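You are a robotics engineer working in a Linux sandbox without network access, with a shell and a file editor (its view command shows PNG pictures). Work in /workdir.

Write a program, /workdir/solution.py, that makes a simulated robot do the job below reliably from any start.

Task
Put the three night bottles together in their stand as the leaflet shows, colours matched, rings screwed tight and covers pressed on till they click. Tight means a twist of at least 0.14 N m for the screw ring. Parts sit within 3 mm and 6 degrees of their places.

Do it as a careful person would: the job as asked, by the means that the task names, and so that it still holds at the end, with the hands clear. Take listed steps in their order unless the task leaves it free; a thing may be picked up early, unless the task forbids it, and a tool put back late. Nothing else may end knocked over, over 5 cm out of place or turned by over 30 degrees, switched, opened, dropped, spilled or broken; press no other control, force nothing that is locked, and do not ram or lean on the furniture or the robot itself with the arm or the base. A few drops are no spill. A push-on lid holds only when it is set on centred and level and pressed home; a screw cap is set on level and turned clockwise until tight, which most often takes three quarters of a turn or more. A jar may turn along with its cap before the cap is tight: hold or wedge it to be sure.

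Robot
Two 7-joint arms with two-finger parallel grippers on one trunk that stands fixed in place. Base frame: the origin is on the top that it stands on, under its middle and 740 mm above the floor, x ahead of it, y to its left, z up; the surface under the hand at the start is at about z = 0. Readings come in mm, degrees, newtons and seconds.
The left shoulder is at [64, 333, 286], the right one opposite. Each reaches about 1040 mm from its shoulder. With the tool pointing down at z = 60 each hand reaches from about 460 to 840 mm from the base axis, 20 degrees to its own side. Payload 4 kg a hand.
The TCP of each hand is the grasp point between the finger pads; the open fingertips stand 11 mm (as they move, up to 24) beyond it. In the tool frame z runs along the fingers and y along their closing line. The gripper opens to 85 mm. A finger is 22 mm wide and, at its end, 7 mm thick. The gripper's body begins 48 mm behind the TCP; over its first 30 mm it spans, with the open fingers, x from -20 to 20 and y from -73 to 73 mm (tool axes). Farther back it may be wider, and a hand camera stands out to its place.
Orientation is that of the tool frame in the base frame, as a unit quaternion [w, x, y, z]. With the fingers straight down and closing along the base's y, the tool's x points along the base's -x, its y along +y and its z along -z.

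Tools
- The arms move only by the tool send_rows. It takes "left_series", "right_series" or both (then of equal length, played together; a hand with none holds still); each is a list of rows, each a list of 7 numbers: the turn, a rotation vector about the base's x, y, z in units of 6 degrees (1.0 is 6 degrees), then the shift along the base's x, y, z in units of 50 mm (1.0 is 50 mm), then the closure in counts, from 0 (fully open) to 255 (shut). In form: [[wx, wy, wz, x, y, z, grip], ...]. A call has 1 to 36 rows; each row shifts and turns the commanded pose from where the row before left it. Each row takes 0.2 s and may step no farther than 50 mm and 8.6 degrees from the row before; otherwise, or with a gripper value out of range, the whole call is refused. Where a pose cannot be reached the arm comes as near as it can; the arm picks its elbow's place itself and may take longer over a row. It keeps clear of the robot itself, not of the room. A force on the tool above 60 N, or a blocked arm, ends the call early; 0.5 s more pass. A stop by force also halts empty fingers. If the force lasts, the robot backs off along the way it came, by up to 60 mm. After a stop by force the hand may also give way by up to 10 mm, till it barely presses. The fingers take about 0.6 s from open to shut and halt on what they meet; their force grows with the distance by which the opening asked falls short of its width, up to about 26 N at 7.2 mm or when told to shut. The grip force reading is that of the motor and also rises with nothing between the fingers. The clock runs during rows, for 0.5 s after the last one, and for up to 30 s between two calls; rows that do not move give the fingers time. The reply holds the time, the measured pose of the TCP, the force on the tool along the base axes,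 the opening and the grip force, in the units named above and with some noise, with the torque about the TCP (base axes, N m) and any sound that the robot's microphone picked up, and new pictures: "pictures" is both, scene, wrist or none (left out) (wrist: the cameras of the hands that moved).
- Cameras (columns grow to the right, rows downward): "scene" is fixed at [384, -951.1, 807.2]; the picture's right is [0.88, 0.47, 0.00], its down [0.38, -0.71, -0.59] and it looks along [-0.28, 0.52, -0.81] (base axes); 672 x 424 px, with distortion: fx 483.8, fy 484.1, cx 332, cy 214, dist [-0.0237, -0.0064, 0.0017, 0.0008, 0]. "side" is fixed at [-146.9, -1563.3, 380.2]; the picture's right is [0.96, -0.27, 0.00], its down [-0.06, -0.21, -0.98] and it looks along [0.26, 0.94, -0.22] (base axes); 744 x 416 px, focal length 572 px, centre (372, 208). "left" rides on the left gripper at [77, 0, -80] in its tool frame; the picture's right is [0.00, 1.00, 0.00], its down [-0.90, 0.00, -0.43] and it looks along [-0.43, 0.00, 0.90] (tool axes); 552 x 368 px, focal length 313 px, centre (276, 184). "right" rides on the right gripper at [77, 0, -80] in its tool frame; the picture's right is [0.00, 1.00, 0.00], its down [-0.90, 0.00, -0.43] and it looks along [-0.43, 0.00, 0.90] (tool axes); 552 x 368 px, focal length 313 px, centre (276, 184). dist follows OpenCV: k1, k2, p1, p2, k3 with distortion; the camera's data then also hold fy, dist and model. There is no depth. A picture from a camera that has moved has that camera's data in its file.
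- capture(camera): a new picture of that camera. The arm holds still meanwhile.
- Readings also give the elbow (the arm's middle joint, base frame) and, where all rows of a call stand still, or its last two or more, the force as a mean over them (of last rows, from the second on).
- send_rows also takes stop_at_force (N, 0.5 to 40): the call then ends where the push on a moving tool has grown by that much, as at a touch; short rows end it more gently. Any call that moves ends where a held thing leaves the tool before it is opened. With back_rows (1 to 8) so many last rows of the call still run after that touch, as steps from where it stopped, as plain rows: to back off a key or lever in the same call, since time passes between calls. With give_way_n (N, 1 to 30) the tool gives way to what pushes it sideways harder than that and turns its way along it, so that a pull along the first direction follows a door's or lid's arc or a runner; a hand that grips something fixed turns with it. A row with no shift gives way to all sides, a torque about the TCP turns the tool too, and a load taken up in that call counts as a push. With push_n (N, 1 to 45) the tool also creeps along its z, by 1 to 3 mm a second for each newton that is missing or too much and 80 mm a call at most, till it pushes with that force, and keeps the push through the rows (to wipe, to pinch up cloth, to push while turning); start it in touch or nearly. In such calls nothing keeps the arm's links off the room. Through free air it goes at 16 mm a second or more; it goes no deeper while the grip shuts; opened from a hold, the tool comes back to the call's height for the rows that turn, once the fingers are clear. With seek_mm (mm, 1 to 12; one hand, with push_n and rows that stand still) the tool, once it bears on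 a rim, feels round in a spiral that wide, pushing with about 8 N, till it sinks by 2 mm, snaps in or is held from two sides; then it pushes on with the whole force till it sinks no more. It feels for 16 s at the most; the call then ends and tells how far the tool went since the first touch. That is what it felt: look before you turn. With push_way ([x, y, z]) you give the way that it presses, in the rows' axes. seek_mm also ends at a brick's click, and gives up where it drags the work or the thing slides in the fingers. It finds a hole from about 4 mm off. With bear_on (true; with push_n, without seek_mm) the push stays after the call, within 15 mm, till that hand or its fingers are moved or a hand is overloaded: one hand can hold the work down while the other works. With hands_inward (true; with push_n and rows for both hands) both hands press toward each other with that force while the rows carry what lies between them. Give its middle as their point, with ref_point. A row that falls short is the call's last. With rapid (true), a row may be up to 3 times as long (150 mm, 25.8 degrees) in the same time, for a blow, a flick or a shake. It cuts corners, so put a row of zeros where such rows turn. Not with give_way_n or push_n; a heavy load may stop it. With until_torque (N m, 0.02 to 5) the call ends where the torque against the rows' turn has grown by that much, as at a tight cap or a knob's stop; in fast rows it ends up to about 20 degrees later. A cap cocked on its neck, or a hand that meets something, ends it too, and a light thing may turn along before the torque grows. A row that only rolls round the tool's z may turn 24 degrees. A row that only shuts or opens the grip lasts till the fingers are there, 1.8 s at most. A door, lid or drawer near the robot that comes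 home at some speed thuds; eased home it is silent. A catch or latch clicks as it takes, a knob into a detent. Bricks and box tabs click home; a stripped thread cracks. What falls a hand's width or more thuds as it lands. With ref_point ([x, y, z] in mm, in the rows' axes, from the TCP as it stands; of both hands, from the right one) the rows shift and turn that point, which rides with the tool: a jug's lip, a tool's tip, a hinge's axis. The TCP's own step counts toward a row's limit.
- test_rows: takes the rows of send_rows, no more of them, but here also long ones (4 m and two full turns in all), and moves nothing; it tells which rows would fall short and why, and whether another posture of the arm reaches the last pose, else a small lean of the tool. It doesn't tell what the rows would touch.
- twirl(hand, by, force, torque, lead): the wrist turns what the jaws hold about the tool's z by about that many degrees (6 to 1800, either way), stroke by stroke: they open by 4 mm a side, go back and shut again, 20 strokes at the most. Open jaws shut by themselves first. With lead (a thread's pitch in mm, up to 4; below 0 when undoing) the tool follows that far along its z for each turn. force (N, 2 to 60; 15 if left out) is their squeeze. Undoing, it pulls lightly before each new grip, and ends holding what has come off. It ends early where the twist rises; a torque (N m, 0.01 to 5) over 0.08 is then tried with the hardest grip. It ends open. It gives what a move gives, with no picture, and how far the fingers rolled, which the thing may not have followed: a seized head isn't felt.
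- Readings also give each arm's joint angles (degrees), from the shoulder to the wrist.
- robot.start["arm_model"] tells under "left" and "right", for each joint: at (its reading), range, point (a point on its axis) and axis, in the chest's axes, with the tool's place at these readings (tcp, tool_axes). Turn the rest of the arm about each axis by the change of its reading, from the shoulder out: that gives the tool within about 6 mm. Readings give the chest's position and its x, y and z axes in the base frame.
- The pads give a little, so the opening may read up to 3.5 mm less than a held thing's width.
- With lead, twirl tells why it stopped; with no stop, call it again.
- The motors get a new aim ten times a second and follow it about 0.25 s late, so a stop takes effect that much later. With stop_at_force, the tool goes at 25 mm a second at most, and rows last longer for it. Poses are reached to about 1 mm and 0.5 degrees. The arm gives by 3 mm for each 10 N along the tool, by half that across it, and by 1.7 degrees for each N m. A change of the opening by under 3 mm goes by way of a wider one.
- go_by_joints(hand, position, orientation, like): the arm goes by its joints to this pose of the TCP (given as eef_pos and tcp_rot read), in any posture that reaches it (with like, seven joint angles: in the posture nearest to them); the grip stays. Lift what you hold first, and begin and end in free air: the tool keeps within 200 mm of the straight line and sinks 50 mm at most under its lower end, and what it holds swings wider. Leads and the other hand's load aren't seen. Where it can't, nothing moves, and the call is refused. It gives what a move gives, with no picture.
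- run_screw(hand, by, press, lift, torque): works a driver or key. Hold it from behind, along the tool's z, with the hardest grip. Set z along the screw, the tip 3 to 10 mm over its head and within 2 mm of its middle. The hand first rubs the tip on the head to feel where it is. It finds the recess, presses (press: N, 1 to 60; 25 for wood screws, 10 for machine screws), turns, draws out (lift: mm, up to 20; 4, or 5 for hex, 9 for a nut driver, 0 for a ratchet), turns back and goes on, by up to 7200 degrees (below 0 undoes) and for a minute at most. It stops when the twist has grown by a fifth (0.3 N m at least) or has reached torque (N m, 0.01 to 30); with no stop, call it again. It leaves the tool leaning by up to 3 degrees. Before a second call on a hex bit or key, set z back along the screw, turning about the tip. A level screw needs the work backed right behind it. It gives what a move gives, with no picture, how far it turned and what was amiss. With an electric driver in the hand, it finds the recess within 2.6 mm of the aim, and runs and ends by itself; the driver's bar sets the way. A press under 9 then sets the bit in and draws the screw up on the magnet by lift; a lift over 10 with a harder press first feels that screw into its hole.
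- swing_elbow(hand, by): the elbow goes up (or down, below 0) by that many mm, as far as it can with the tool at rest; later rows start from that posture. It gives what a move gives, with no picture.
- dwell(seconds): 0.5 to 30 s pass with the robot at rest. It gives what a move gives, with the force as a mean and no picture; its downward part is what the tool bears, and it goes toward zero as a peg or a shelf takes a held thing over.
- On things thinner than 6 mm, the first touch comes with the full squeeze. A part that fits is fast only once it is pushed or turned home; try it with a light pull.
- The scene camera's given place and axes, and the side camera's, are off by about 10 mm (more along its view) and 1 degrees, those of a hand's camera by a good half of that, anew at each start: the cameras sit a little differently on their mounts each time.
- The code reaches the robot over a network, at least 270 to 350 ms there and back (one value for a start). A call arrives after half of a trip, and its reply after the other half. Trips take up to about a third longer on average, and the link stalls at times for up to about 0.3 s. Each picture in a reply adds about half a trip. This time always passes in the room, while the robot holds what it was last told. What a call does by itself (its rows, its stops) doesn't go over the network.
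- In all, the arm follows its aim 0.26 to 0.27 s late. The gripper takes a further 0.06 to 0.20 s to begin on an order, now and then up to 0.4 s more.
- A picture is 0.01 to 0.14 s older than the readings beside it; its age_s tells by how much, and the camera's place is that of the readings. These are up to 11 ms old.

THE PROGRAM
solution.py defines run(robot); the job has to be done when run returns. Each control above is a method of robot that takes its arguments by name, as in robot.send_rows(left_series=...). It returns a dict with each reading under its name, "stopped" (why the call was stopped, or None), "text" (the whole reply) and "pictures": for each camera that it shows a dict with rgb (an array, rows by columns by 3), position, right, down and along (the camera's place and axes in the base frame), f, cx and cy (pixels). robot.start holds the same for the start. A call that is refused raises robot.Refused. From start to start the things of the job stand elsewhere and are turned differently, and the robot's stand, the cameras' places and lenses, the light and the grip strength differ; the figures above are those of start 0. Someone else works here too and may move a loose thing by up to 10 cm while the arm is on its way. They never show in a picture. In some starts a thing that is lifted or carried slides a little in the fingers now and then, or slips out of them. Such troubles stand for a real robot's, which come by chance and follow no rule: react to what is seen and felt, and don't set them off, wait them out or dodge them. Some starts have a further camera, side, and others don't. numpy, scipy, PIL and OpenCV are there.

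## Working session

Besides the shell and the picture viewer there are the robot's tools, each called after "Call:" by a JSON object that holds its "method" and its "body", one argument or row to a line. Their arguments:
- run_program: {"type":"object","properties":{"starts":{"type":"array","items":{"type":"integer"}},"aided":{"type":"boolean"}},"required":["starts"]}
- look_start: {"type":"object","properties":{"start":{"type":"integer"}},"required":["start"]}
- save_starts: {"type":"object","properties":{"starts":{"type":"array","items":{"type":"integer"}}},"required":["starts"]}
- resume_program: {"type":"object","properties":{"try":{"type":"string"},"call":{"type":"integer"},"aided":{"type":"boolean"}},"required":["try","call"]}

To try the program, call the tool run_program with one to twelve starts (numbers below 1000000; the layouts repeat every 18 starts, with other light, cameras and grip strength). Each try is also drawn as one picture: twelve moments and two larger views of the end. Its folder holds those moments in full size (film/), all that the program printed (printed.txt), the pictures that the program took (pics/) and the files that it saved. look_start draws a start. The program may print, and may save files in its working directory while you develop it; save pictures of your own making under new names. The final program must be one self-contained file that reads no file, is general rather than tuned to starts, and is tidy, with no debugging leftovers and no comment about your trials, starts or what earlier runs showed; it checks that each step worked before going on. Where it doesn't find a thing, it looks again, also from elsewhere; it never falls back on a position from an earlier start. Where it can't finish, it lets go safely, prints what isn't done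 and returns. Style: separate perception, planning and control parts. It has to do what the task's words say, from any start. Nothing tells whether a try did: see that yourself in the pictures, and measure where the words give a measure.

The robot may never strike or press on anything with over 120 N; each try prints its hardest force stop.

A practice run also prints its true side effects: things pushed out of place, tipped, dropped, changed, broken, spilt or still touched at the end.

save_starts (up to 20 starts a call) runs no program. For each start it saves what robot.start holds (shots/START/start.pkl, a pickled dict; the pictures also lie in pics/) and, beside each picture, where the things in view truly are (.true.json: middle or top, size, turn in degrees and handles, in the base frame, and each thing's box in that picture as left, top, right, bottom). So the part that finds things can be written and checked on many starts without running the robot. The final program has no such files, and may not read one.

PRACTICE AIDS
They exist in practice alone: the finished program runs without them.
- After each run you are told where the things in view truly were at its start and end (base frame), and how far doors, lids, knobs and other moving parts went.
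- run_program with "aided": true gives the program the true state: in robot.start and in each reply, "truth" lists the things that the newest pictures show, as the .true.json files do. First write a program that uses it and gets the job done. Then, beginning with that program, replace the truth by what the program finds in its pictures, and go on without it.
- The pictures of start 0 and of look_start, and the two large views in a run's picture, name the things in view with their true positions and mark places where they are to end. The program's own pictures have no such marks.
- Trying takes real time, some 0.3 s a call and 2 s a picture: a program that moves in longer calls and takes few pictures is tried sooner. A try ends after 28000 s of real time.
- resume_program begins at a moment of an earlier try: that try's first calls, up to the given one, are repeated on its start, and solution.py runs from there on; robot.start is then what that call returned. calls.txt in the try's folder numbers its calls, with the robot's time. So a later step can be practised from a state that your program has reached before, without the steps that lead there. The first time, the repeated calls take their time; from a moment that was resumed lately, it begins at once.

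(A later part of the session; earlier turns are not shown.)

```bash
cd /workdir && cat src/a_base.py src/b_parts.py src/c_ubench.py src/e_control.py
```

```text
"""Puts three night bottles together in their stand: bottles, vents, teats, rings, covers.

Lengths are in mm, angles in degrees, forces in N, all in the robot's base frame.
"""
from collections import Counter
from contextlib import suppress
from copy import copy
from dataclasses import dataclass, field, replace
from functools import cached_property
from itertools import permutations, product

import cv2
import numpy as np
from scipy.spatial.transform import Rotation
from scipy.stats import qmc

UP = np.array([0.0, 0.0, 1.0])


class Trouble(Exception):
    """A step did not work; the message says what was seen or felt."""


class OutOfReach(Trouble):
    """The arm can't get to where it was to go."""


# ======================================================================================
# Geometry
# ======================================================================================

def unit(v):
    v = np.asarray(v, float)
    return v / np.maximum(np.linalg.norm(v, axis=-1, keepdims=True), 1e-9)


def turn(vector):
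    """Rotation matrix of a rotation vector given in degrees."""
    return Rotation.from_rotvec(np.asarray(vector, float), degrees=True).as_matrix()


def turn_between(a, b):
    """Rotation vector, in degrees, that takes orientation a to orientation b."""
    return Rotation.from_matrix(b @ a.T).as_rotvec(degrees=True)


def wrap(angle):
    return (angle + 180.0) % 360.0 - 180.0


def heading(azimuth):
    return np.array([np.cos(np.radians(azimuth)), np.sin(np.radians(azimuth)), 0.0])


def azimuth_of(v):
    return float(np.degrees(np.arctan2(v[1], v[0])))


def angle_between(a, b):
    return float(np.degrees(np.arccos(np.clip(unit(a) @ unit(b), -1.0, 1.0))))


def gap(a, b):
    """Distance between two points as seen from above."""
    return float(np.hypot(a[0] - b[0], a[1] - b[1]))


def at_height(point, z):
    return np.array([point[0], point[1], z], float)


def tool_axes(azimuth, lean):
    """Fingers down, the camera on the side of `azimuth` and the wrist leaning that way."""
    out, t = heading(azimuth), np.radians(lean)
    x = np.cos(t) * out - np.sin(t) * UP
    z = -np.sin(t) * out - np.cos(t) * UP
    return np.column_stack([x, np.cross(z, x), z])


@dataclass
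class Pose:
    p: np.ndarray
    R: np.ndarray

    def raised(self, dz):
        return Pose(self.p + dz * UP, self.R)

    def lifted_to(self, z):
        return Pose(at_height(self.p, z), self.R)

    def turned(self, vector, about):
        Q = turn(vector)
        return Pose(about + Q @ (self.p - about), Q @ self.R)

    def to_base(self, points):
        return np.asarray(points, float) @ self.R.T + self.p

    def to_local(self, points):
        return (np.asarray(points, float) - self.p) @ self.R

    def outer(self, pose):
        """A pose given in this frame, in the base frame."""
        return Pose(self.to_base(pose.p), self.R @ pose.R)

    def inner(self, pose):
        """A pose given in the base frame, in this frame."""
        return Pose(self.to_local(pose.p), self.R.T @ pose.R)

    def resembles(self, other):
        return gap(self.p, other.p) < 50 and np.trace(self.R.T @ other.R) > 1 + 2 * np.cos(np.radians(20))

    @property
    def azimuth(self):
        return azimuth_of(np.cross(UP, self.R[:, 1]))

    @property
    def lean(self):
        return azimuth_of([-self.R[2, 2], -self.R[2, 0]])


# ======================================================================================
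# The parts
# ======================================================================================

class Shape:
    """A solid of revolution, given by its section: (radius, height) pairs, anticlockwise.

    `creases` are the corners of the section that show as lines, `band` is the pair of corners
    between which a clear part is painted, and a `frosted` part's colour fades toward its outline.
    """
    CELL = 0.25

    def __init__(self, name, section, creases=(), band=None, frosted=False):
        self.name, self.creases, self.band, self.frosted = name, creases, band, frosted
        self.section = np.array(section, float)
        self.radius, self.height = self.section.max(axis=0)
        self.sides = np.roll(self.section, -1, axis=0) - self.section
        self.normals = unit(self.sides[:, ::-1] * [1, -1])
        self.skin = np.array([r * heading(azimuth) + z * UP for r, z in self.section for azimuth in range(0, 360, 20)])
        margin = 8
        solid = np.zeros((int(self.height / self.CELL) + 2 * margin, 2 * int(self.radius / self.CELL) + 4 * margin), np.uint8)
        middle = solid.shape[1] // 2
        for sign in (1, -1):
            cv2.fillPoly(solid, [np.round(self.section * [sign, 1] / self.CELL + [middle, margin]).astype(np.int32)], 1)
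        self.core, self.margin = cv2.erode(solid, np.ones((5, 5), np.uint8))[:, middle:].astype(bool), margin

    @cached_property
    def marks(self):
        """Points that show the shape's colour: (toward the viewer, sideways, along the axis from the middle)."""
        lengths = np.hypot(*self.sides.T) * (self.section[:, 0] + self.sides[:, 0] / 2 > 0.1)
        angles = np.radians(wrap(137.5 * np.arange(72)))
        if self.band:
            lengths, angles = lengths * (np.arange(len(lengths)) == self.band[0]), 0.4 * angles
        at = np.interp((np.arange(72) + 0.5) / 72 * lengths.sum(), np.append(0, lengths.cumsum()), range(len(lengths) + 1))
        i = at.astype(int)
        r, z = (self.section[i] + (at - i)[:, None] * self.sides[i] - min(1.5, self.height) * self.normals[i]).T
        return np.column_stack([r * np.cos(angles), r * np.sin(angles), z - self.height / 2])

    @cached_property
    def blanks(self):
        """Points just outside the coloured part's outline when it is seen from above, in the axes of `marks`."""
        angles = np.radians(np.arange(-180, 180, 15))
        z = np.interp(np.cos(angles), [-0.3, 0.3], [self.marks[:, 2].max() + 2, self.marks[:, 2].min() - 2])
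        return np.column_stack([(self.radius + 4.5) * np.cos(angles), (self.radius + 4.5) * np.sin(angles), z])

    def contains(self, points):
        r = np.minimum(np.hypot(points[..., 0], points[..., 1]) / self.CELL, self.core.shape[1] - 1)
        z = np.clip(points[..., 2] / self.CELL + self.margin, 0, self.core.shape[0] - 1)
        return self.core[z.astype(int), r.astype(int)]


BOTTLE = Shape("bottle", [(0, 0), (23.5, 0), (26, 2.5), (26, 58.7), (26, 70.2), (26, 74.5), (24, 78.7), (19, 84),
                          (19, 104.8), (15.9, 104.8), (15.9, 84), (0, 84)], creases=(8, 9), band=(3, 4))
VENT = Shape("vent", [(0, 0), (3.6, 0), (3.6, 57.8), (15.2, 70.5), (15.2, 74.5), (18.5, 74.5), (19, 77.3), (9.7, 77.3),
                      (9.2, 86.8), (3.7, 86.8), (3.7, 78), (0, 78)], creases=(8, 9))
TEAT = Shape("teat", [(0, 0), (18.15, 0), (18.3, 2.25), (14.5, 2.25), (14.5, 8), (14.2, 12.6), (13, 14.7), (7.3, 20.8),
                      (5.1, 23.7), (4.6, 26.9), (5.2, 30), (5.8, 33.1), (4.7, 35.7), (2.8, 37.6), (0, 38)], creases=(2, 3))
RING = Shape("ring", [(19.9, 0), (24.4, 0), (24.7, 10.8), (21.5, 11.5), (21.1, 19.5), (20.2, 20.4), (15.1, 20.4),
                      (15, 17), (19.9, 17)])
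COVER = Shape("cover", [(0, 0), (24.4, 0), (23.6, 20), (22.4, 29.8), (19.9, 38.5), (17.5, 43.7), (14.2, 46), (0, 47)],
              frosted=True)
WELL = Shape("well", [(30.05, 0), (33.8, 0), (33.8, 0.05), (30.05, 0.05)])

COLOURS = ("yellow", "red", "purple")
STAND_SIZE = (270.0, 96.0, 32.0)
WELL_SPACING = 88.0
TRAY_LEVEL = 4.0
STEPS = (BOTTLE, VENT, TEAT, RING, COVER)
OWN_COLOUR = {VENT: "teal", TEAT: "white"}
SUPPLY_LEVEL = {BOTTLE: TRAY_LEVEL, VENT: 11.0, TEAT: TRAY_LEVEL, RING: TRAY_LEVEL, COVER: TRAY_LEVEL}
PLACED_LEVEL = {BOTTLE: 8.0, VENT: 38.5, TEAT: 115.8, RING: 106.6, COVER: 114.0}  # of each part's foot
TIGHT_RING_LEVEL = 102.0
THREAD_PITCH = 3.5
VENT_DISC = 74.5  # the height on a vent of the face by which it hangs


@dataclass(eq=False)
class Part:
    """A part and where it is: the pose's origin is its foot, the pose's z its axis."""
    shape: Shape
    colour: str
    pose: Pose

    def pieces(self):
        return [self]

    @property
    def kind(self):
        return self.shape, self.colour

    @property
    def axis(self):
        return self.pose.R[:, 2]

    @property
    def middle(self):
        return self.pose.p + self.shape.height / 2 * self.axis

    @property
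    def tilt(self):
        return angle_between(self.axis, UP)

    @property
    def skin(self):
        return self.pose.to_base(self.shape.skin)

    def at(self, pose):
        return Part(self.shape, self.colour, pose)

    def sits_on(self, foot):
        return gap(self.pose.p, foot) < 3 and abs(self.pose.p[2] - foot[2]) < 4 and self.tilt < 5

    def hides(self, points, eye):
        """Which of the points lie behind this part, seen from `eye`."""
        depths = np.linalg.norm(self.middle - eye) + np.arange(-0.6, 0.6, 0.03) * max(self.shape.height, 50)
        on_the_way = eye + depths[:, None, None] * unit(points - eye)
        nearer = depths[:, None] < np.linalg.norm(points - eye, axis=1)
        return (self.shape.contains(self.pose.to_local(on_the_way)) & nearer).any(axis=0)

    def __str__(self):
        return f"{self.colour} {self.shape.name}" if self.colour in COLOURS else self.shape.name


@dataclass(eq=False)
class Stand:
    """The stand: the pose's origin is the middle of its top, the pose's x runs along its wells."""
    colours: tuple
    pose: Pose

    def pieces(self):
        return [Part(WELL, colour, Pose(self.well(colour), self.pose.R)) for colour in self.colours]

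    def well(self, colour):
        return self.pose.to_base([(self.colours.index(colour) - 1) * WELL_SPACING, 0, 0])

    @property
    def middle(self):
        return self.pose.p


def standing(foot, axis=UP):
    """The pose of a part with this foot and axis."""
    axis = unit(axis)
    x = unit(np.cross([0, 1, 0] if abs(axis[1]) < 0.9 else [1, 0, 0], axis))
    return Pose(np.asarray(foot, float), np.column_stack([x, np.cross(axis, x), axis]))


# ======================================================================================
# Perception: what is on the counter
# ======================================================================================

ENOUGH_CREDIT = {BOTTLE: 0.5, VENT: 0.52, TEAT: 0.68, RING: 0.58, COVER: 0.56}
TRUNK = np.array([25.0, 0.0, 0.0])  # where the robot's middle stands on the counter
WALL_X, SILL_X, SILL_Z = 685.0, 485.0, 330.0  # the wall behind the counter, and the window sill that juts out from it


class Bench:
    """The stand with what has been put in it, the loose parts, and what else stands about."""

    def __init__(self, stand, shoulders):
        self.posts = np.array([*shoulders, TRUNK])[:, :2]
        self.stand, self.stacks, self.loose = stand, {colour: [] for colour in stand.colours}, []
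        self.fast = set()  # the rings that are tight and the covers that have clicked
        self.rack, self.leaflet, self.bare_spots = None, None, np.zeros((0, 3))

    @property
    def placed(self):
        return [part for stack in self.stacks.values() for part in stack]

    def known(self, but=None):
        return [part for part in self.stand.pieces() + self.placed + self.loose if part is not but]

    def unaccounted(self):
        """The shape and colour of each part that is neither in its place nor known to lie loose."""
        wanted = [(shape, OWN_COLOUR.get(shape, colour)) for shape in STEPS for colour in self.stand.colours]
        for part in self.placed + self.loose:
            wanted.remove(part.kind)
        return wanted

    def foot_for(self, shape, colour):
        stack = self.stacks[colour]
        return at_height(stack[0].pose.p if stack else self.stand.well(colour), PLACED_LEVEL[shape])

    def next_part(self, colour):
        """The part that a bottle needs next, in its place."""
        shape = STEPS[len(self.stacks[colour])]
        return Part(shape, OWN_COLOUR.get(shape, colour), standing(self.foot_for(shape, colour)))

    def lacks(self, colour):
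        """Tells if a part like the one that a bottle needs next is unaccounted for."""
        return len(self.stacks[colour]) < len(STEPS) and self.next_part(colour).kind in self.unaccounted()

    def progress(self, colour):
        """How many steps of a bottle are done."""
        return sum(part.shape not in (RING, COVER) or part in self.fast for part in self.stacks[colour])

    def settle(self, colour):
        """Count a bottle's next part as placed, if one has been seen to sit on it; tells if so."""
        wanted = self.next_part(colour)
        for part in self.loose:
            if part.kind == wanted.kind and part.sits_on(wanted.pose.p):
                self.loose.remove(part)
                self.stacks[colour].append(part.at(standing(at_height(part.pose.p, wanted.pose.p[2]))))
                return True
        return False

    def on_stand(self, point):
        return bool(np.all(np.abs(self.stand.pose.to_local(point)[:2]) < np.array(STAND_SIZE[:2]) / 2))

    def heights(self, part):
        """The heights between which a part shows."""
        if part.shape is VENT and part.tilt < 20:
            return part.pose.p[2] + VENT_DISC - 0.5, np.inf
        if part.shape is BOTTLE and self.on_stand(part.pose.p):
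            covered = part in self.placed and len(self.stacks[part.colour]) > 1
            return STAND_SIZE[2] + 1, 98.0 if covered else np.inf
        return ALL_HEIGHTS

    def within_reach(self, points):
        """Which points lie over the counter, and not in the robot or the stand or on or behind the leaflet."""
        free = (points[:, 0] > -20) & (points[:, 0] < WALL_X)
        free &= np.linalg.norm(points[:, None, :2] - self.posts, axis=2).min(axis=1) > 55
        free &= np.any(np.abs(self.stand.pose.to_local(points)) > [*np.divide(STAND_SIZE[:2], 2), np.inf], axis=1) \
            | (points[:, 2] > STAND_SIZE[2])
        if self.leaflet is not None:
            a, b = self.leaflet
            along, behind = (points - a) @ unit(b - a), (points - a) @ np.cross(unit(b - a), UP)
            free &= (behind < 0) | (along < -10) | (along > gap(a, b) + 10)
        return free

    def move_stand(self, pose):
        for part in self.placed:
            part.pose = pose.outer(self.stand.pose.inner(part.pose))
        self.stand.pose = pose

    def find_stand(self, views):
        """Make sure where the stand is now; tells if the views show it."""
        stand = find_stand(views)
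        if stand is None or stand.colours not in (self.stand.colours, self.stand.colours[::-1]):
            return False
        if stand.colours != self.stand.colours:
            stand = Stand(self.stand.colours, stand.pose.turned([0, 0, 180], stand.middle))
        refine([stand], views, [Freedom((5, 5, 0), (0, 0, 2))])
        if max(gap(stand.well(colour), self.stand.well(colour)) for colour in stand.colours) > 2.5:
            self.move_stand(stand.pose)
        return True

    def sighting(self, part, views):
        """A part as views from several sides show it near its place, well or badly set; None if it isn't there."""
        heights, above = self.heights(part), part.at(part.pose.raised(5))

        def near(points):
            return (np.linalg.norm(points - part.middle, axis=1) < 30) & (points[:, 2] > part.middle[2] - 4)

        fits = [part.at(track(part, views, Freedom((2, 2, 1), heights=heights), 1)[0])]
        fits += [part.at(track(above, views[i:] + views[:i], Freedom((10, 10, 8), (22, 22, 0), heights=heights), 4)[0])
                 for i in range(len(views))]
        if heights == ALL_HEIGHTS:
            others = [other for other in self.known(but=part) if other.colour != part.colour]
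            fits.append(pin_down(fallen_parts(*part.kind, views, others, near)[:4], views, others)[1])
        sure, seen = max(((credit(fit, views, (), heights) + 0.03 * (fit is fits[0]), fit) for fit in fits
                          if fit is not None and near(fit.middle[None])[0]), key=lambda pair: pair[0], default=(0, None))
        return seen if sure > 0.45 else None

    def take_stock(self, views):
        """Find anew all loose parts that stand upright beside the stand."""
        self.loose, candidates = [], []
        for shape, colour in dict.fromkeys(self.unaccounted()):
            level = SUPPLY_LEVEL[shape]
            heights = self.heights(Part(shape, colour, standing(level * UP)))
            candidates += [(sure, part) for sure, part in upright_parts(shape, colour, views, level, self.known(), heights)
                           if not self.on_stand(part.middle)]
        for sure, part in sorted(candidates, key=lambda pair: -pair[0]):
            apart = all(gap(part.middle, other.middle) > 28 for other in self.loose if other.colour == part.colour)
            if sure > ENOUGH_CREDIT[part.shape] and apart and self.within_reach(part.middle[None])[0] \
                    and part.kind in self.unaccounted():
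                self.loose.append(part)
        self.note_rack()
        self.note_bare_spots(views)

    def note_rack(self):
        """The rack, by the vents that hang in it."""
        feet = sorted((part.pose.p for part in self.loose if part.shape is VENT and not self.on_stand(part.middle)),
                      key=lambda foot: foot[1])
        if len(feet) == 3:
            top = feet[0][2] + VENT_DISC - 8
            self.rack = (at_height((feet[0] + feet[2]) / 2, top / 2), turn([0, 0, azimuth_of(feet[2] - feet[0])]),
                         (gap(feet[0], feet[2]) + 80, 56, top))

    def note_bare_spots(self, views):
        """Places with nothing but counter for some way round."""
        spots = np.array([(x, self.stand.middle[1] + y, 0.0) for x in range(120, 420, 25) for y in range(-475, 476, 25)])
        circles = spots[:, None] + [r * heading(azimuth) for r in (15, 35, 55) for azimuth in range(0, 360, 20)]
        bare = np.zeros(circles.shape[:2], bool)
        for view in views:
            x, y = np.moveaxis(np.clip(np.rint(view.project(circles)).astype(int), 0, view.size - 1), 2, 0)
            bare |= view.shows(circles) & (view.mask("wood")[y, x] > 0)
        self.bare_spots = spots[bare.mean(axis=1) > 0.98]


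# ======================================================================================
# Control
# ======================================================================================

OPEN, SHUT = 85.3, 0.0
GIVE = 0.33  # mm that the arm yields for each N
DOWN = [0.0, 0.0, -1.0]


class Arm:
    """Moves one arm, and keeps its latest readings and the pose that it aims at."""

    def __init__(self, robot, side):
        self.robot, self.side = robot, side
        self.kinematics = Kinematics(robot.start, side)
        self.read(robot.start)
        self.opening, self.aim, self.eye = OPEN, self.pose, None

    def read(self, reply):
        w, x, y, z = reply[self.side + "_tcp_rot"]
        self.pose = Pose(np.array(reply[self.side + "_eef_pos"], float), Rotation.from_quat([x, y, z, w]).as_matrix())
        self.q = np.array(reply[self.side + "_joint angles"], float)
        self.elbow = np.array(reply[self.side + "_elbow"], float)
        self.force = np.array(reply[self.side + "_wrist_force"], float)
        self.width, lines = reply[self.side + "_width"], reply["text"].splitlines()
        self.stopped = reply["stopped"] or "".join(line for line in lines if "out of reach" in line)
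        self.heard = "".join(line for line in lines if line.startswith("heard"))

    def call(self, control, **arguments):
        try:
            self.read(getattr(self.robot, control)(**arguments))
        except self.robot.Refused as refusal:
            self.aim = self.pose
            raise Trouble(f"the robot refused a move ({refusal})") from None
        if self.stopped:
            self.aim = self.pose

    def move(self, *way, step=30.0, turn_step=8.0, **options):
        """Go in straight lines through poses, where a number sets the opening.

        Tells whether a stop that the options ask for came; any other stop is trouble.
        """
        rows = []
        for item in way:
            pose, self.opening = (item, self.opening) if isinstance(item, Pose) else (self.aim, item)
            closure = 255.0 if self.opening == SHUT else float(np.clip((OPEN - self.opening) / OPEN * 253, 0, 255))
            spin, shift = turn_between(self.aim.R, pose.R), pose.p - self.aim.p
            n = int(max(1, np.ceil(np.linalg.norm(shift) / step), np.ceil(np.linalg.norm(spin) / turn_step)))
            rows += [[float(v) for v in (*(spin / n / 6), *(shift / n / 50), closure)]] * n
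            self.aim = pose
        for first in range(0, len(rows), 36):
            self.call("send_rows", **{self.side + "_series": rows[first:first + 36]}, **options)
            if self.stopped and "asked" not in self.stopped:
                raise (OutOfReach if "out of reach" in self.stopped else Trouble)(self.stopped.split(";")[0])
            if self.stopped:
                return True
        if "push_n" in options:
            self.aim = self.aim.lifted_to(self.pose.p[2] - GIVE * self.force[2])
        return False

    def reach(self, *way, **options):
        """Move through free air, and take out what the aim has drifted."""
        self.move(*way, **options)
        goal = self.aim
        if np.linalg.norm(goal.p - self.pose.p) > 3 or np.linalg.norm(turn_between(self.pose.R, goal.R)) > 1.5:
            self.aim = self.pose
            self.move(goal)

    def touch(self, *way, force=4.0):
        """Move gently till something is met; tells if it was."""
        return self.move(*way, step=4.0, stop_at_force=force)

    def home_in(self, *way, force=4.0):
        """Like `touch`, with the last stretch counted from where the hand is measured to be before it."""
        if self.touch(*way[:-1], force=force):
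            return True
        self.aim = self.pose
        return self.touch(way[-1], force=force)

    def press(self, force, seconds):
        self.move(*[self.aim] * round(seconds / 0.2), push_n=force, push_way=DOWN)

    def wiggle(self, about, force):
        """Turn to and fro about an upright axis while pressing down."""
        way = [self.aim.turned([0, 0, angle], about) for angle in (8, -4, 0, 0)]
        self.move(*way, turn_step=4.0, push_n=force, push_way=DOWN)

    def let_go(self, opening, *way):
        """Ease off any push, open the fingers and move on."""
        self.reach(self.aim.lifted_to(max(self.aim.p[2], self.pose.p[2])), opening, *way, step=20.0)

    def swing(self, pose):
        """Go through free air by the joints, into the posture that the plans assume; failing that, straight."""
        x, y, z, w = Rotation.from_matrix(pose.R).as_quat().tolist()
        try:
            self.call("go_by_joints", hand=self.side, position=pose.p.tolist(), orientation=[w, x, y, z],
                      like=self.kinematics.joints(pose)[0].tolist())
        except Trouble:
            self.reach(pose)
        if self.stopped:
            raise Trouble(self.stopped.split(";")[0])
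        self.aim = pose

    def raise_elbow(self):
        """Bring the elbow back up, if it has strayed from where the plans take it to be."""
        planned = self.kinematics.skeleton(self.kinematics.joints(self.pose)[0])[1]
        if np.linalg.norm(self.elbow - planned) > 90 or abs(self.q[2]) > 50:
            with suppress(Trouble):
                self.call("swing_elbow", hand=self.side, by=float(max(planned[2] - self.elbow[2], 0) + 20))

    def look(self):
        picture = self.robot.capture(camera=self.side)["pictures"][self.side]
        if self.eye is None:
            self.eye = Eye(picture, self.pose)
        return View(picture, self.eye, self.width)
```

```bash
cd /workdir && cat src/c_see.py src/c_tfind.py
```

```text
# ======================================================================================
# Perception: cameras and pictures
# ======================================================================================

GREEN_SIGN = {"yellow": 1, "teal": 1, "red": -1, "purple": -1}
DIRECTIONS = 8
ALL_HEIGHTS = (-np.inf, np.inf)


class Eye:
    """A hand camera: how it sits on the hand, the mix of its channels that cancels grey and wood,
    and how warm and bright white looks to it."""

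    def __init__(self, picture, tool):
        self.mount = tool.inner(self.stated_pose(picture))
        self.shift, self.twist = np.zeros(3), np.eye(3)
        self.green = np.array([-0.357, 0.812, -0.462])
        self.white_warmth, self.white_brightness = 0.0, 700.0
        self.balance(picture)

    @staticmethod
    def stated_pose(picture):
        u, _, v = np.linalg.svd(np.column_stack([picture["right"], picture["down"], picture["along"]]))
        return Pose(np.array(picture["position"], float), u @ v)

    def balance(self, picture):
        pixels = cv2.resize(np.asarray(picture["rgb"]), None, fx=0.25, fy=0.25, interpolation=cv2.INTER_AREA)
        pixels = pixels.reshape(-1, 3).astype(float)
        pixels = pixels[(pixels.max(axis=1) > 50) & (pixels.max(axis=1) < 245)]
        pixels /= pixels.sum(axis=1, keepdims=True)
        for width in (0.02, 0.015, 0.01, 0.01, 0.01):
            weights = np.exp(-(pixels @ self.green / width) ** 2)
            scatter = (pixels * weights[:, None]).T @ pixels + 0.2 * (np.eye(3) - np.outer(self.green, self.green))
            green = np.linalg.eigh(scatter)[1][:, 0]
            self.green = green * np.sign(green[1])

    def take_white(self, view, points):
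        x, y = np.rint(view.project(points[view.shows(points)])).astype(int).T
        self.white_warmth, self.white_brightness = np.median(view.warmth[y, x]), np.median(view.brightness[y, x])


class View:
    """One picture of a hand camera; `held` is the part in the fingers, once it has been measured."""

    def __init__(self, picture, eye, width):
        self.eye, self.width, self.stated, self.held = eye, width, Eye.stated_pose(picture), None
        R = self.stated.R @ eye.mount.R.T
        self.tool = Pose(self.stated.p - R @ eye.mount.p, R)
        self.focal = np.array([picture["f"], picture.get("fy", picture["f"])], float)
        self.centre = np.array([picture["cx"], picture["cy"]], float) - 0.5
        self.distortion = np.array(picture.get("dist", np.zeros(5)), float)
        self.rgb = cv2.GaussianBlur(np.asarray(picture["rgb"], np.float32), (0, 0), 0.7)
        self.size = np.array(self.rgb.shape[1::-1])
        self.green = cv2.GaussianBlur(self.rgb @ eye.green.astype(np.float32), (0, 0), 0.5)
        self.brightness = self.rgb.sum(axis=2) + 25
        self.warmth = (self.rgb[..., 0] - self.rgb[..., 2]) / self.brightness

    @property
    def camera(self):
        return self.stated.outer(Pose(self.eye.shift, self.eye.twist))

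    def project(self, points):
        local = self.camera.to_local(points)
        depth = np.maximum(local[..., 2], 1.0)
        x, y = np.clip(local[..., 0] / depth, -1.6, 1.6), np.clip(local[..., 1] / depth, -1.6, 1.6)
        k1, k2, p1, p2, k3 = self.distortion
        r2 = x * x + y * y
        scale = 1 + r2 * (k1 + r2 * (k2 + r2 * k3))
        bent = [x * scale + 2 * p1 * x * y + p2 * (r2 + 2 * x * x), y * scale + p1 * (r2 + 2 * y * y) + 2 * p2 * x * y]
        return np.stack(bent, axis=-1) * self.focal + self.centre

    def on_level(self, pixels, z):
        """The points at height z that these pixels show."""
        flat = cv2.undistortPoints(((pixels - self.centre) / self.focal).reshape(-1, 1, 2), np.eye(3), self.distortion)
        rays = np.column_stack([flat[:, 0], np.ones(len(flat))]) @ self.camera.R.T
        return self.camera.p + rays * ((z - self.camera.p[2]) / np.minimum(rays[:, 2], -1e-3))[:, None]

    def shows(self, points, border=3):
        """Which points are in the picture and not behind the fingers."""
        pixels = self.project(points)
        seen = np.all((pixels > border) & (pixels < self.size - 1 - border), axis=-1)
        origin, tip, half = self.tool.to_local(self.camera.p), finger_reach(self.width), self.width / 2
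        rays = self.tool.to_local(points) - origin
        rays[np.abs(rays) < 1e-6] = 1e-6
        for low, high in (((-12, half + 0.3, tip - 38), (12, half + 9, tip + 1)),
                          ((-15, half + 6, -60), (15, half + 22, tip - 16)),
                          ((-21, half + 2, -75), (21, 76, tip - 33))):
            for side in (1, -1):
                a, b = (np.multiply(low, (1, side, 1)) - origin) / rays, (np.multiply(high, (1, side, 1)) - origin) / rays
                enter, leave = np.minimum(a, b).max(axis=-1), np.maximum(a, b).min(axis=-1)
                seen &= ~((enter < leave) & (enter < 1) & (leave > 0))
        return seen

    def mask(self, colour, known=(), thin=False):
        """The pixels that have a colour, less those where known parts of that colour are.

        Before the stand and the bottles, only the creamy white of a teat counts as white.
        With `thin`, local contrast is raised first, for lines that the lens has washed out.
        """
        warmth, green = self.warmth - self.eye.white_warmth, self.green / self.brightness
        if thin:
            warmth, green = (3.5 * layer - 2.5 * cv2.blur(layer, (9, 9)) for layer in (warmth, green))
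        plain = (np.abs(green) < 0.02) & (self.brightness > 0.3 * self.eye.white_brightness)
        mask = {"yellow": (green > 0.022 + 0.05 * warmth) & (warmth > 0.04),
                "teal": (green > 0.028) & (warmth < -0.05),
                "red": (green < -0.028) & (warmth > 0.03),
                "purple": (green < -0.032) & (warmth <= 0.03),
                "white": plain & (warmth > -0.018) & (warmth < 0.065),
                "wood": plain & (warmth > 0.09)}[colour].astype(np.uint8)
        for part in known:
            if part.colour == colour:
                mask[self.outline(part.skin)] = 0
            elif colour == "white" and part.shape in (BOTTLE, WELL):
                spread = 2.0 if part.shape is WELL else 1.0
                mask[self.outline(part.middle + spread * (part.skin - part.middle)) & (warmth < 0.011)] = 0
        return mask

    def outline(self, points):
        """The pixels that the hull of some points covers, with a narrow border."""
        hull = cv2.convexHull(np.rint(self.project(points)).astype(np.int32))
        canvas = cv2.fillConvexPoly(np.zeros(self.size[::-1], np.uint8), hull, 1)
        return cv2.polylines(canvas, [hull], True, 1, 5).astype(bool)

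    @cached_property
    def edge_maps(self):
        """Edge strength near each pixel by direction: plain edges first, then those of green against magenta."""
        dx, dy = (cv2.Sobel(np.dstack([self.rgb, self.green]), -1, *order) / 8 for order in ((1, 0), (0, 1)))
        plain, signed = [], []
        for angle in np.arange(DIRECTIONS) * np.pi / DIRECTIONS:
            slope = np.float32(np.cos(angle)) * dx + np.float32(np.sin(angle)) * dy
            plain.append(plain_strength(slope[..., :3]))
            signed.append(slope[..., 3])
        maps = plain + [colour_strength(-s) for s in signed] + [colour_strength(s) for s in signed]
        return np.stack([cv2.blur(cv2.dilate((255 * m).astype(np.uint8), np.ones((3, 3))), (3, 3)) for m in maps])


def plain_strength(slope):
    size = np.sum(slope * slope, axis=-1)
    return size / (size + 7.0 ** 2)


def colour_strength(slope):
    size = np.maximum(slope, 0) ** 2
    return size / (size + 2.2 ** 2)


# ======================================================================================
# Perception: fitting shapes to edges
# ======================================================================================

@dataclass
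class Contour:
    """Points on the edges of a thing as a view should show them."""
    points: np.ndarray   # in the base frame
    pixels: np.ndarray
    normals: np.ndarray  # across the edge in the picture, outward
    pulls: np.ndarray    # pixels along the normal for each mm that the point moves
    signs: np.ndarray    # the sign of the green channel inside the edge; 0 for a plain edge

    def __len__(self):
        return len(self.points)


def edges_of(shape, eye, spacing):
    """The edges of a shape seen from `eye`, all in its own frame: points, outward directions, and
    which of them part the shape's colour from what lies behind it."""
    distance, bearing = max(np.hypot(eye[0], eye[1]), 1e-6), np.arctan2(eye[1], eye[0])
    rows = []
    for i, ((r, z), side, normal) in enumerate(zip(shape.section, shape.sides, shape.normals)):
        banded = shape.band is not None and i == shape.band[0]
        if abs(normal[0]) > 1e-6 and r + side[0] / 2 > 0.1:
            cosine = (r - normal[1] * (eye[2] - z) / normal[0]) / distance
            if abs(cosine) < 1 and normal[0] > 0:
                count = int(np.ceil(np.hypot(*side) * distance / np.linalg.norm(eye) / spacing))
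                along = np.repeat((np.arange(count) + 0.5) / count, 2)
                angles = np.tile([1.0, -1.0], count) * np.arccos(cosine)
                rows.append(np.column_stack([r + along * side[0], z + along * side[1], angles, np.tile(
                    [*normal, side[0], 0, side[1], banded, 0], (2 * count, 1))]))
        if r < 0.1:
            continue
        count = int(np.ceil(2 * np.pi * r / spacing))
        angles = (np.arange(count) + 0.5) * 2 * np.pi / count
        before = shape.normals[i - 1]
        faces = [n[0] * (distance * np.cos(angles) - r) + n[1] * (eye[2] - z) > 0 for n in (before, normal)]
        painted = shape.band is not None and i in shape.band
        if painted:
            keep, outward = faces[0], (0, -1 if banded else 1)
        elif i in shape.creases:
            keep, outward = faces[0] | faces[1], before + normal
        elif before[0] * normal[1] - before[1] * normal[0] > 0:
            keep, outward = faces[0] ^ faces[1], before + normal
        else:
            continue
        rows.append(np.column_stack([np.tile([r, z], (count, 1)), angles, np.tile([*outward, 0, 1, 0, painted], (count, 1)),
                                     faces[0] & faces[1]])[keep])
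    r, z, angles, out_r, out_z, run_r, run_round, run_z, painted, inner = np.vstack(rows).T
    radial = np.column_stack([np.cos(angles + bearing), np.sin(angles + bearing), np.zeros(len(r))])
    points = r[:, None] * radial + z[:, None] * UP
    sight = unit(eye - points)
    tangents = run_r[:, None] * radial + run_round[:, None] * np.cross(UP, radial) + run_z[:, None] * UP
    across = unit(np.cross(tangents, sight))
    across *= np.sign(np.sum(across * (out_r[:, None] * radial + out_z[:, None] * UP), axis=1))[:, None]
    steps = np.arange(1.0, np.hypot(2 * shape.radius, shape.height), 1.5)[:, None, None]
    visible = ~shape.contains(points + steps * sight).any(axis=0)
    if shape.band is None:
        painted = ~shape.contains(points - steps * sight).any(axis=0) & (inner == 0)
    if shape.frosted:
        painted &= np.arange(len(points)) % 4 < 2
    return points[visible], across[visible], painted.astype(bool)[visible]


def contour_of(thing, view, heights=ALL_HEIGHTS):
    """The contour of a part or of the stand in a view, as far as it lies between two heights."""
    camera, found = view.camera, []
    for part in thing.pieces():
        spacing = 3.0 * max(np.linalg.norm(part.middle - camera.p), 60) / view.focal[0]
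        points, across, painted = edges_of(part.shape, part.pose.to_local(camera.p), spacing)
        found.append((part.pose.to_base(points), across @ part.pose.R.T, painted * GREEN_SIGN.get(part.colour, 0)))
    points, across, signs = (np.concatenate(column) for column in zip(*found))
    keep = view.shows(points) & (points[:, 2] > heights[0]) & (points[:, 2] < heights[1])
    if view.held is not None:
        keep &= ~view.held.hides(points, camera.p)
    points, across, signs = points[keep], across[keep], signs[keep]
    pixels = view.project(points)
    tangents = unit(view.project(points + 0.1 * unit(np.cross(across, points - camera.p))) - pixels)
    step = (view.project(points + 0.1 * across) - pixels) / 0.1
    step -= tangents * np.sum(step * tangents, axis=1, keepdims=True)
    return Contour(points, pixels, unit(step), across * np.linalg.norm(step, axis=1, keepdims=True), signs)


def measure(contour, view, reach):
    """For each point of a contour: how many pixels out its edge lies, and how clear that edge is."""
    offsets = np.arange(-2 * reach - 1.5, 2 * reach + 1.6, 0.5)
    at = (contour.pixels[:, None] + offsets[:, None] * contour.normals[:, None]).astype(np.float32)
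    rgb, green = (cv2.remap(image, at[..., 0], at[..., 1], cv2.INTER_LINEAR, borderMode=cv2.BORDER_REPLICATE)
                  for image in (view.rgb, view.green))
    plain, coloured = rgb[:, 2:] - rgb[:, :-2], (green[:, :-2] - green[:, 2:]) * contour.signs[:, None]
    is_plain = contour.signs[:, None] == 0
    slope = np.where(is_plain, np.linalg.norm(plain, axis=2), coloured)
    strength = np.where(is_plain, plain_strength(plain), colour_strength(coloured))[:, 1:-1]
    before, here, after, offsets = slope[:, :-2], slope[:, 1:-1], slope[:, 2:], offsets[2:-2]
    merit = ((here >= before) & (here > after)) * strength * np.sqrt(np.abs(here)) * np.exp(-0.5 * (offsets / reach) ** 2)
    pick = np.arange(len(contour)), merit.argmax(axis=1)
    fine = 0.25 * (after[pick] - before[pick]) / np.maximum(2 * here[pick] - before[pick] - after[pick], 1e-6)
    return offsets[pick[1]] + np.clip(fine, -0.25, 0.25), strength[pick] * (merit[pick] > 0)


@dataclass
class Freedom:
    """How far a thing may be from where it is taken to be, as shifts along and turns about `axes`,
    and the heights between which it can be seen."""
    shift: tuple
    twist: tuple = (0, 0, 0)
    axes: np.ndarray = field(default_factory=lambda: np.eye(3))
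    heights: tuple = ALL_HEIGHTS

    @property
    def spread(self):
        return np.array([*self.shift, *self.twist], float)


def levers(points, pulls, pivot, axes):
    """Pixels along the normals for each mm of shift and each degree of turn about the pivot."""
    return np.hstack([pulls @ axes, np.radians(np.cross(points - pivot, pulls)) @ axes])


def displace(thing, change, axes):
    pose = thing.pose.turned(axes @ change[3:], thing.middle)
    thing.pose = Pose(pose.p + axes @ change[:3], pose.R)


def refine(things, views, freedoms, reaches=(3, 2, 1.3, 1, 1), calibrate=False):
    """Move the things, and with `calibrate` the camera on its mount, till their edges meet those in the views."""
    spread = np.concatenate([f.spread for f in freedoms] + [np.array([6, 6, 6, 1, 1, 1]) * calibrate])
    total, eye = np.zeros(len(spread)), views[0].eye
    for reach in reaches:
        blocks = []
        for (i, thing), view in product(enumerate(things), views):
            contour = contour_of(thing, view, freedoms[i].heights)
            if len(contour) < 6:
                continue
            offsets, clarity = measure(contour, view, reach)
            rows = np.zeros((len(contour), len(spread)))
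            rows[:, 6 * i:6 * i + 6] = levers(contour.points, contour.pulls, thing.middle, freedoms[i].axes)
            rows[:, -6:] = -levers(contour.points, contour.pulls, view.camera.p, view.camera.R)
            blocks.append((rows * spread, offsets, clarity * np.where(contour.signs == 0, 0.5, 1.0)))
        if not blocks:
            return
        rows, offsets, clarity = (np.concatenate(column) for column in zip(*blocks))
        step = np.zeros(len(spread))
        for scale in (reach, 0.7 * reach, 0.5 * reach):
            weights = clarity / (1 + ((offsets - rows @ step) / scale) ** 2) ** 2
            step = np.linalg.solve((rows.T * weights) @ rows + np.eye(len(spread)), rows.T @ (weights * offsets) - total)
        total += step
        change = (step * spread).reshape(-1, 6)
        for thing, freedom, part in zip(things, freedoms, change):
            displace(thing, part, freedom.axes)
        eye.shift, eye.twist = eye.shift + eye.twist @ change[-1, :3], eye.twist @ turn(change[-1, 3:])


def support(thing, views, heights=ALL_HEIGHTS):
    """The share of a thing's outline that the views confirm, from 0 to 1."""
    votes, count = 0.0, 0.0
    for view in views:
        contour = contour_of(thing, view, heights)
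        if len(contour) >= 6:
            offsets, clarity = measure(contour, view, 1.0)
            weights = np.where(contour.signs == 0, 0.3 if contour.signs.any() else 1.0, 1.0)
            votes += np.sum(weights * clarity * np.exp(-(offsets / 1.2) ** 4))
            count += weights.sum()
    return votes / count if count > 6 else 0.0


def guesses(thing, view, freedom, count):
    """The likeliest changes of a thing's pose within its freedom, by the edges in one view."""
    contour = contour_of(thing, view, freedom.heights)
    if len(contour) < 6:
        return []
    changes = (2 * qmc.Halton(6, scramble=False).random(4000) - 1) * freedom.spread
    changes[0] = 0
    every = slice(None, None, max(1, len(contour) // 100))
    points, pixels, normals, signs = (a[every] for a in (contour.points, contour.pixels, contour.normals, contour.signs))
    motions = [np.tile(axis, (len(points), 1)) for axis in freedom.axes.T]
    motions += [np.radians(np.cross(axis, points - thing.middle)) for axis in freedom.axes.T]
    flow = np.stack([view.project(points + motion) - pixels for motion in motions])
    at = np.clip(np.rint(pixels + np.tensordot(changes, flow, 1)).astype(int), 0, view.size - 1)
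    inward = normals * np.where(signs == 0, 1, signs)[:, None]
    direction = np.rint(np.arctan2(inward[:, 1], inward[:, 0]) * DIRECTIONS / np.pi).astype(int)
    layer = np.where(signs == 0, direction % DIRECTIONS, DIRECTIONS + direction % (2 * DIRECTIONS))
    scores = view.edge_maps[layer, at[..., 1], at[..., 0]] @ np.where(signs == 0, 0.4, 1.0)
    best = []
    for _ in range(count):
        i = scores.argmax()
        best.append(changes[i])
        scores[np.abs(at - at[i]).mean(axis=(1, 2)) < 2.0] = -1
    return best


def track(thing, views, freedom, tries=3):
    """Fit a thing near where it is taken to be; gives its best pose and that pose's support."""
    results = []
    for change in [np.zeros(6)] + guesses(thing, views[-1], freedom, tries):
        trial = copy(thing)
        displace(trial, change, freedom.axes)
        refine([trial], views, [freedom])
        results.append((trial.pose, support(trial, views, freedom.heights)))
    return max(results, key=lambda result: result[1])


def follow(thing, views, usual, utmost):
    """Fit a thing within its usual freedom, or within its utmost where that fits clearly better."""
    near, far = track(thing, views, usual, 1), track(thing, views, utmost, 4)
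    return far if far[1] > near[1] + 0.05 else near


# ======================================================================================
# Perception: finding things
# ======================================================================================

def likeness(shape, middles, axes, view, mask, lowest=0.0):
    """How well a colour mask matches the shape, above `lowest` on its axis, in each of many poses."""
    if len(middles) > 600:
        return np.concatenate([likeness(shape, middles[i:i + 600], axes[i:i + 600], view, mask, lowest)
                               for i in range(0, len(middles), 600)])
    sight = unit(view.camera.p - middles)
    side = unit(np.cross(axes, sight + 1e-6))
    near = np.cross(side, axes)
    soft = cv2.blur(mask.astype(np.float32), (3, 3))

    def share(spots, toward):
        spots = np.column_stack([spots[:, :2], np.maximum(spots[:, 2], lowest - shape.height / 2)])
        at = np.rint(view.project(middles[:, None] + spots @ np.stack([toward, side, axes], axis=1))).astype(int)
        inside = np.all((at >= 0) & (at < view.size), axis=-1)
        at = np.clip(at, 0, view.size - 1)
        return (soft[at[..., 1], at[..., 0]] * inside).mean(axis=1)

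    marks = shape.marks[shape.marks[:, 2] + shape.height / 2 > lowest - 1]
    return share(marks, near) - share(shape.blanks, near * np.sign(np.sum(sight * axes, axis=1, keepdims=True)))


def peaks(scores, points, spacing, least, most):
    """Indices of the best scores, with their points at least `spacing` apart."""
    scores, found = scores.copy(), []
    while len(found) < most and scores.max(initial=least) > least:
        found.append(scores.argmax())
        scores[np.linalg.norm(points - points[found[-1]], axis=1) < spacing] = -1
    return found


def showing(part, views):
    return [view for view in views if view.shows(part.skin).mean() > 0.8]


def credit(part, views, known=(), heights=ALL_HEIGHTS):
    """How sure the views make it that the part is there: by its edges and by its colour, from 0 to 1."""
    lowest = max(heights[0] - part.pose.p[2], 0.0)
    colour = [likeness(part.shape, part.middle[None], part.axis[None], view,
                       view.mask(part.colour, known, part.shape is WELL), lowest)[0] for view in views]
    return np.sqrt(support(part, views, heights) * max(np.mean(colour), 0.0)) if views else 0.0


def upright_parts(shape, colour, views, level, known=(), heights=ALL_HEIGHTS):
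    """Parts of one kind that stand with their foot near a level, as (credit, part) pairs."""
    found, lowest = [], max(heights[0] - level, 0.0)
    painted = level + np.maximum(shape.marks[:, 2] + shape.height / 2, lowest).mean()
    for view in views:
        mask = view.mask(colour, known, shape is WELL)
        size = shape.radius * view.focal[0] / max(view.camera.p[2] - painted, 80)
        stride = max(2, int(size / 10))
        busy = cv2.blur(mask.astype(np.float32), (2 * int(size) + 1,) * 2)[::stride, ::stride]
        pixels = np.argwhere((busy > 0.03) & (busy < 0.97))[:, ::-1] * stride
        if not len(pixels):
            continue
        middles = view.on_level(pixels, painted) + (level + shape.height / 2 - painted) * UP
        scores = likeness(shape, middles, np.tile(UP, (len(middles), 1)), view, mask, lowest)
        for i in peaks(scores, middles, shape.radius, 0.4, 5):
            part = Part(shape, colour, standing(at_height(middles[i], level)))
            if all(gap(part.middle, other.middle) > 8 for sure, other in found if sure > 0.6):
                part.pose = track(part, [view], Freedom((8, 8, 0), heights=heights), 2)[0]
                seen = showing(part, views)
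                if len(seen) > 1:
                    refine([part], seen, [Freedom((3, 3, 2), heights=heights)])
                found.append((credit(part, seen, known, heights), part))
    return found


def find_stand(views):
    """The stand, by the three coloured rims of its wells; None where no view shows them."""
    best, most = None, 0.0
    for view in views:
        rims = [[(sure, part) for sure, part in upright_parts(WELL, colour, [view], STAND_SIZE[2]) if sure > 0.3]
                for colour in COLOURS]
        for trio in product(*rims):
            for first, middle, last in permutations(part for _, part in trio):
                a, b, c = first.pose.p, middle.pose.p, last.pose.p
                sure = sum(sure for sure, _ in trio) - np.linalg.norm(view.project(b) / view.size - 0.5)
                if abs(gap(a, c) / 2 - WELL_SPACING) < 10 and gap((a + c) / 2, b) < 8 and sure > most:
                    pose = Pose((a + b + c) / 3, turn([0, 0, azimuth_of(c - a)]))
                    best, most = Stand((first.colour, middle.colour, last.colour), pose), sure
    return best


def calibrate(stand, views):
    """Find how the camera sits on the hand, from views of the stand from several sides; tells if it worked."""
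    refine([stand], views, [Freedom((5, 5, 0), (0, 0, 2))], reaches=(8, 6, 4, 3, 2, 1.3, 1, 1), calibrate=True)
    top = stand.pose.to_base([(x, y, 0) for x in range(-120, 121, 8) for y in (-41, 41)])
    views[0].eye.take_white(views[0], top)
    return min(support(stand, [view]) for view in views) > 0.45


def fallen_parts(shape, colour, views, known, allowed):
    """Likely poses of a part that may lie any way round, at places that `allowed` accepts; the best first."""
    masks = [cv2.morphologyEx(view.mask(colour, known), cv2.MORPH_OPEN, np.ones((3, 3))) for view in views]
    dice, seeds = np.random.default_rng(0), [np.zeros((0, 3))]
    for view, mask in zip(views, masks):
        pixels = np.argwhere(mask & (cv2.blur(mask.astype(np.float32), (61, 61)) < 0.9))[:, ::-1]
        if len(pixels) > 20:
            seeds.append(view.on_level(dice.choice(pixels, 4000), 10 + 150 * dice.random(4000) ** 3))
    seeds = np.vstack(seeds)
    seeds = seeds[allowed(seeds)]
    if not len(seeds):
        return []

    def rate(middles, axes):
        inside = np.array([view.shows(middles, 25) for view in views])
        scores = np.array([likeness(shape, middles, axes, view, mask) for view, mask in zip(views, masks)])
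        above_ground = middles[:, 2] > shape.height / 2 * np.abs(axes[:, 2]) - 4
        return (scores * inside).sum(axis=0) / (inside.sum(axis=0) + 0.2) * above_ground * allowed(middles)

    axes = unit(dice.normal(size=seeds.shape))
    middles = seeds - axes * dice.choice(shape.marks[:, 2], (len(seeds), 1)) + dice.normal(0, shape.radius / 2, seeds.shape)
    for spread, keep in ((6.0, 60), (4.0, 40), (2.5, 24), (1.5, 16), (1.0, 8)):
        best = peaks(rate(middles, axes), np.hstack([middles, 25 * axes]), 14, 0.15, keep)
        middles, axes = (np.repeat(values[best], 60, axis=0) for values in (middles, axes))
        if not best:
            return []
        jolt = spread * (np.arange(len(axes)) % 60 > 0)[:, None]
        middles = middles + jolt * dice.normal(size=axes.shape)
        axes = unit(axes + 0.035 * jolt * dice.normal(size=axes.shape))
    best = peaks(rate(middles, axes), np.hstack([middles, 25 * axes]), 14, 0.3, 8)
    return [Part(shape, colour, standing(middles[i] - shape.height / 2 * axes[i], axes[i])) for i in best]


def pin_down(guessed, views, known):
    """The best fit to close views that starts from any of these guesses or their reverse: (credit, part)."""
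    results = [(0.0, None)]
    for guess, sign in product(guessed, (1, -1)):
        pivot = guess.middle + guess.shape.marks[:, 2].mean() * guess.axis
        part = Part(guess.shape, guess.colour, standing(pivot + sign * (guess.pose.p - pivot), sign * guess.axis))
        seen = showing(part, views)
        if len(seen) > 1:
            for _ in range(2):
                part.pose = track(part, seen, Freedom((4, 4, 4), (12, 12, 0), part.pose.R), 1)[0]
            results.append((credit(part, seen, known), part))
    return max(results, key=lambda result: result[0])


def leaflet_edge(views, beyond):
    """The right and the left end of the lower edge of the white sheet that stands beyond x = `beyond`, or None."""
    points = []
    for view in views:
        sheet = cv2.morphologyEx(view.mask("white") & (view.brightness > 0.55 * view.eye.white_brightness),
                                 cv2.MORPH_OPEN, np.ones((5, 5)))
        count, labels, stats, _ = cv2.connectedComponentsWithStats(sheet)
        for label in np.flatnonzero(stats[1:, cv2.CC_STAT_AREA] > 1500) + 1:
            ground = view.on_level(np.argwhere(labels == label)[::3, ::-1], 0.0)
            if ground[:, 0].min() > beyond:
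                points.append(ground[ground[:, 0] < ground[:, 0].min() + 200, :2])
    if not points:
        return None
    hull = cv2.approxPolyDP(cv2.convexHull(np.vstack(points).astype(np.float32)), 6.0, True)[:, 0]
    left, right = max(zip(hull, np.roll(hull, -1, axis=0)), key=lambda ends: ends[0][1] - ends[1][1])
    way, offsets = unit(left - right), np.vstack(points) - right
    along = (offsets @ way)[offsets @ [way[1], -way[0]] < 25]
    return [at_height(right + end * way, 0.0) for end in (along.min(), along.max())]
```

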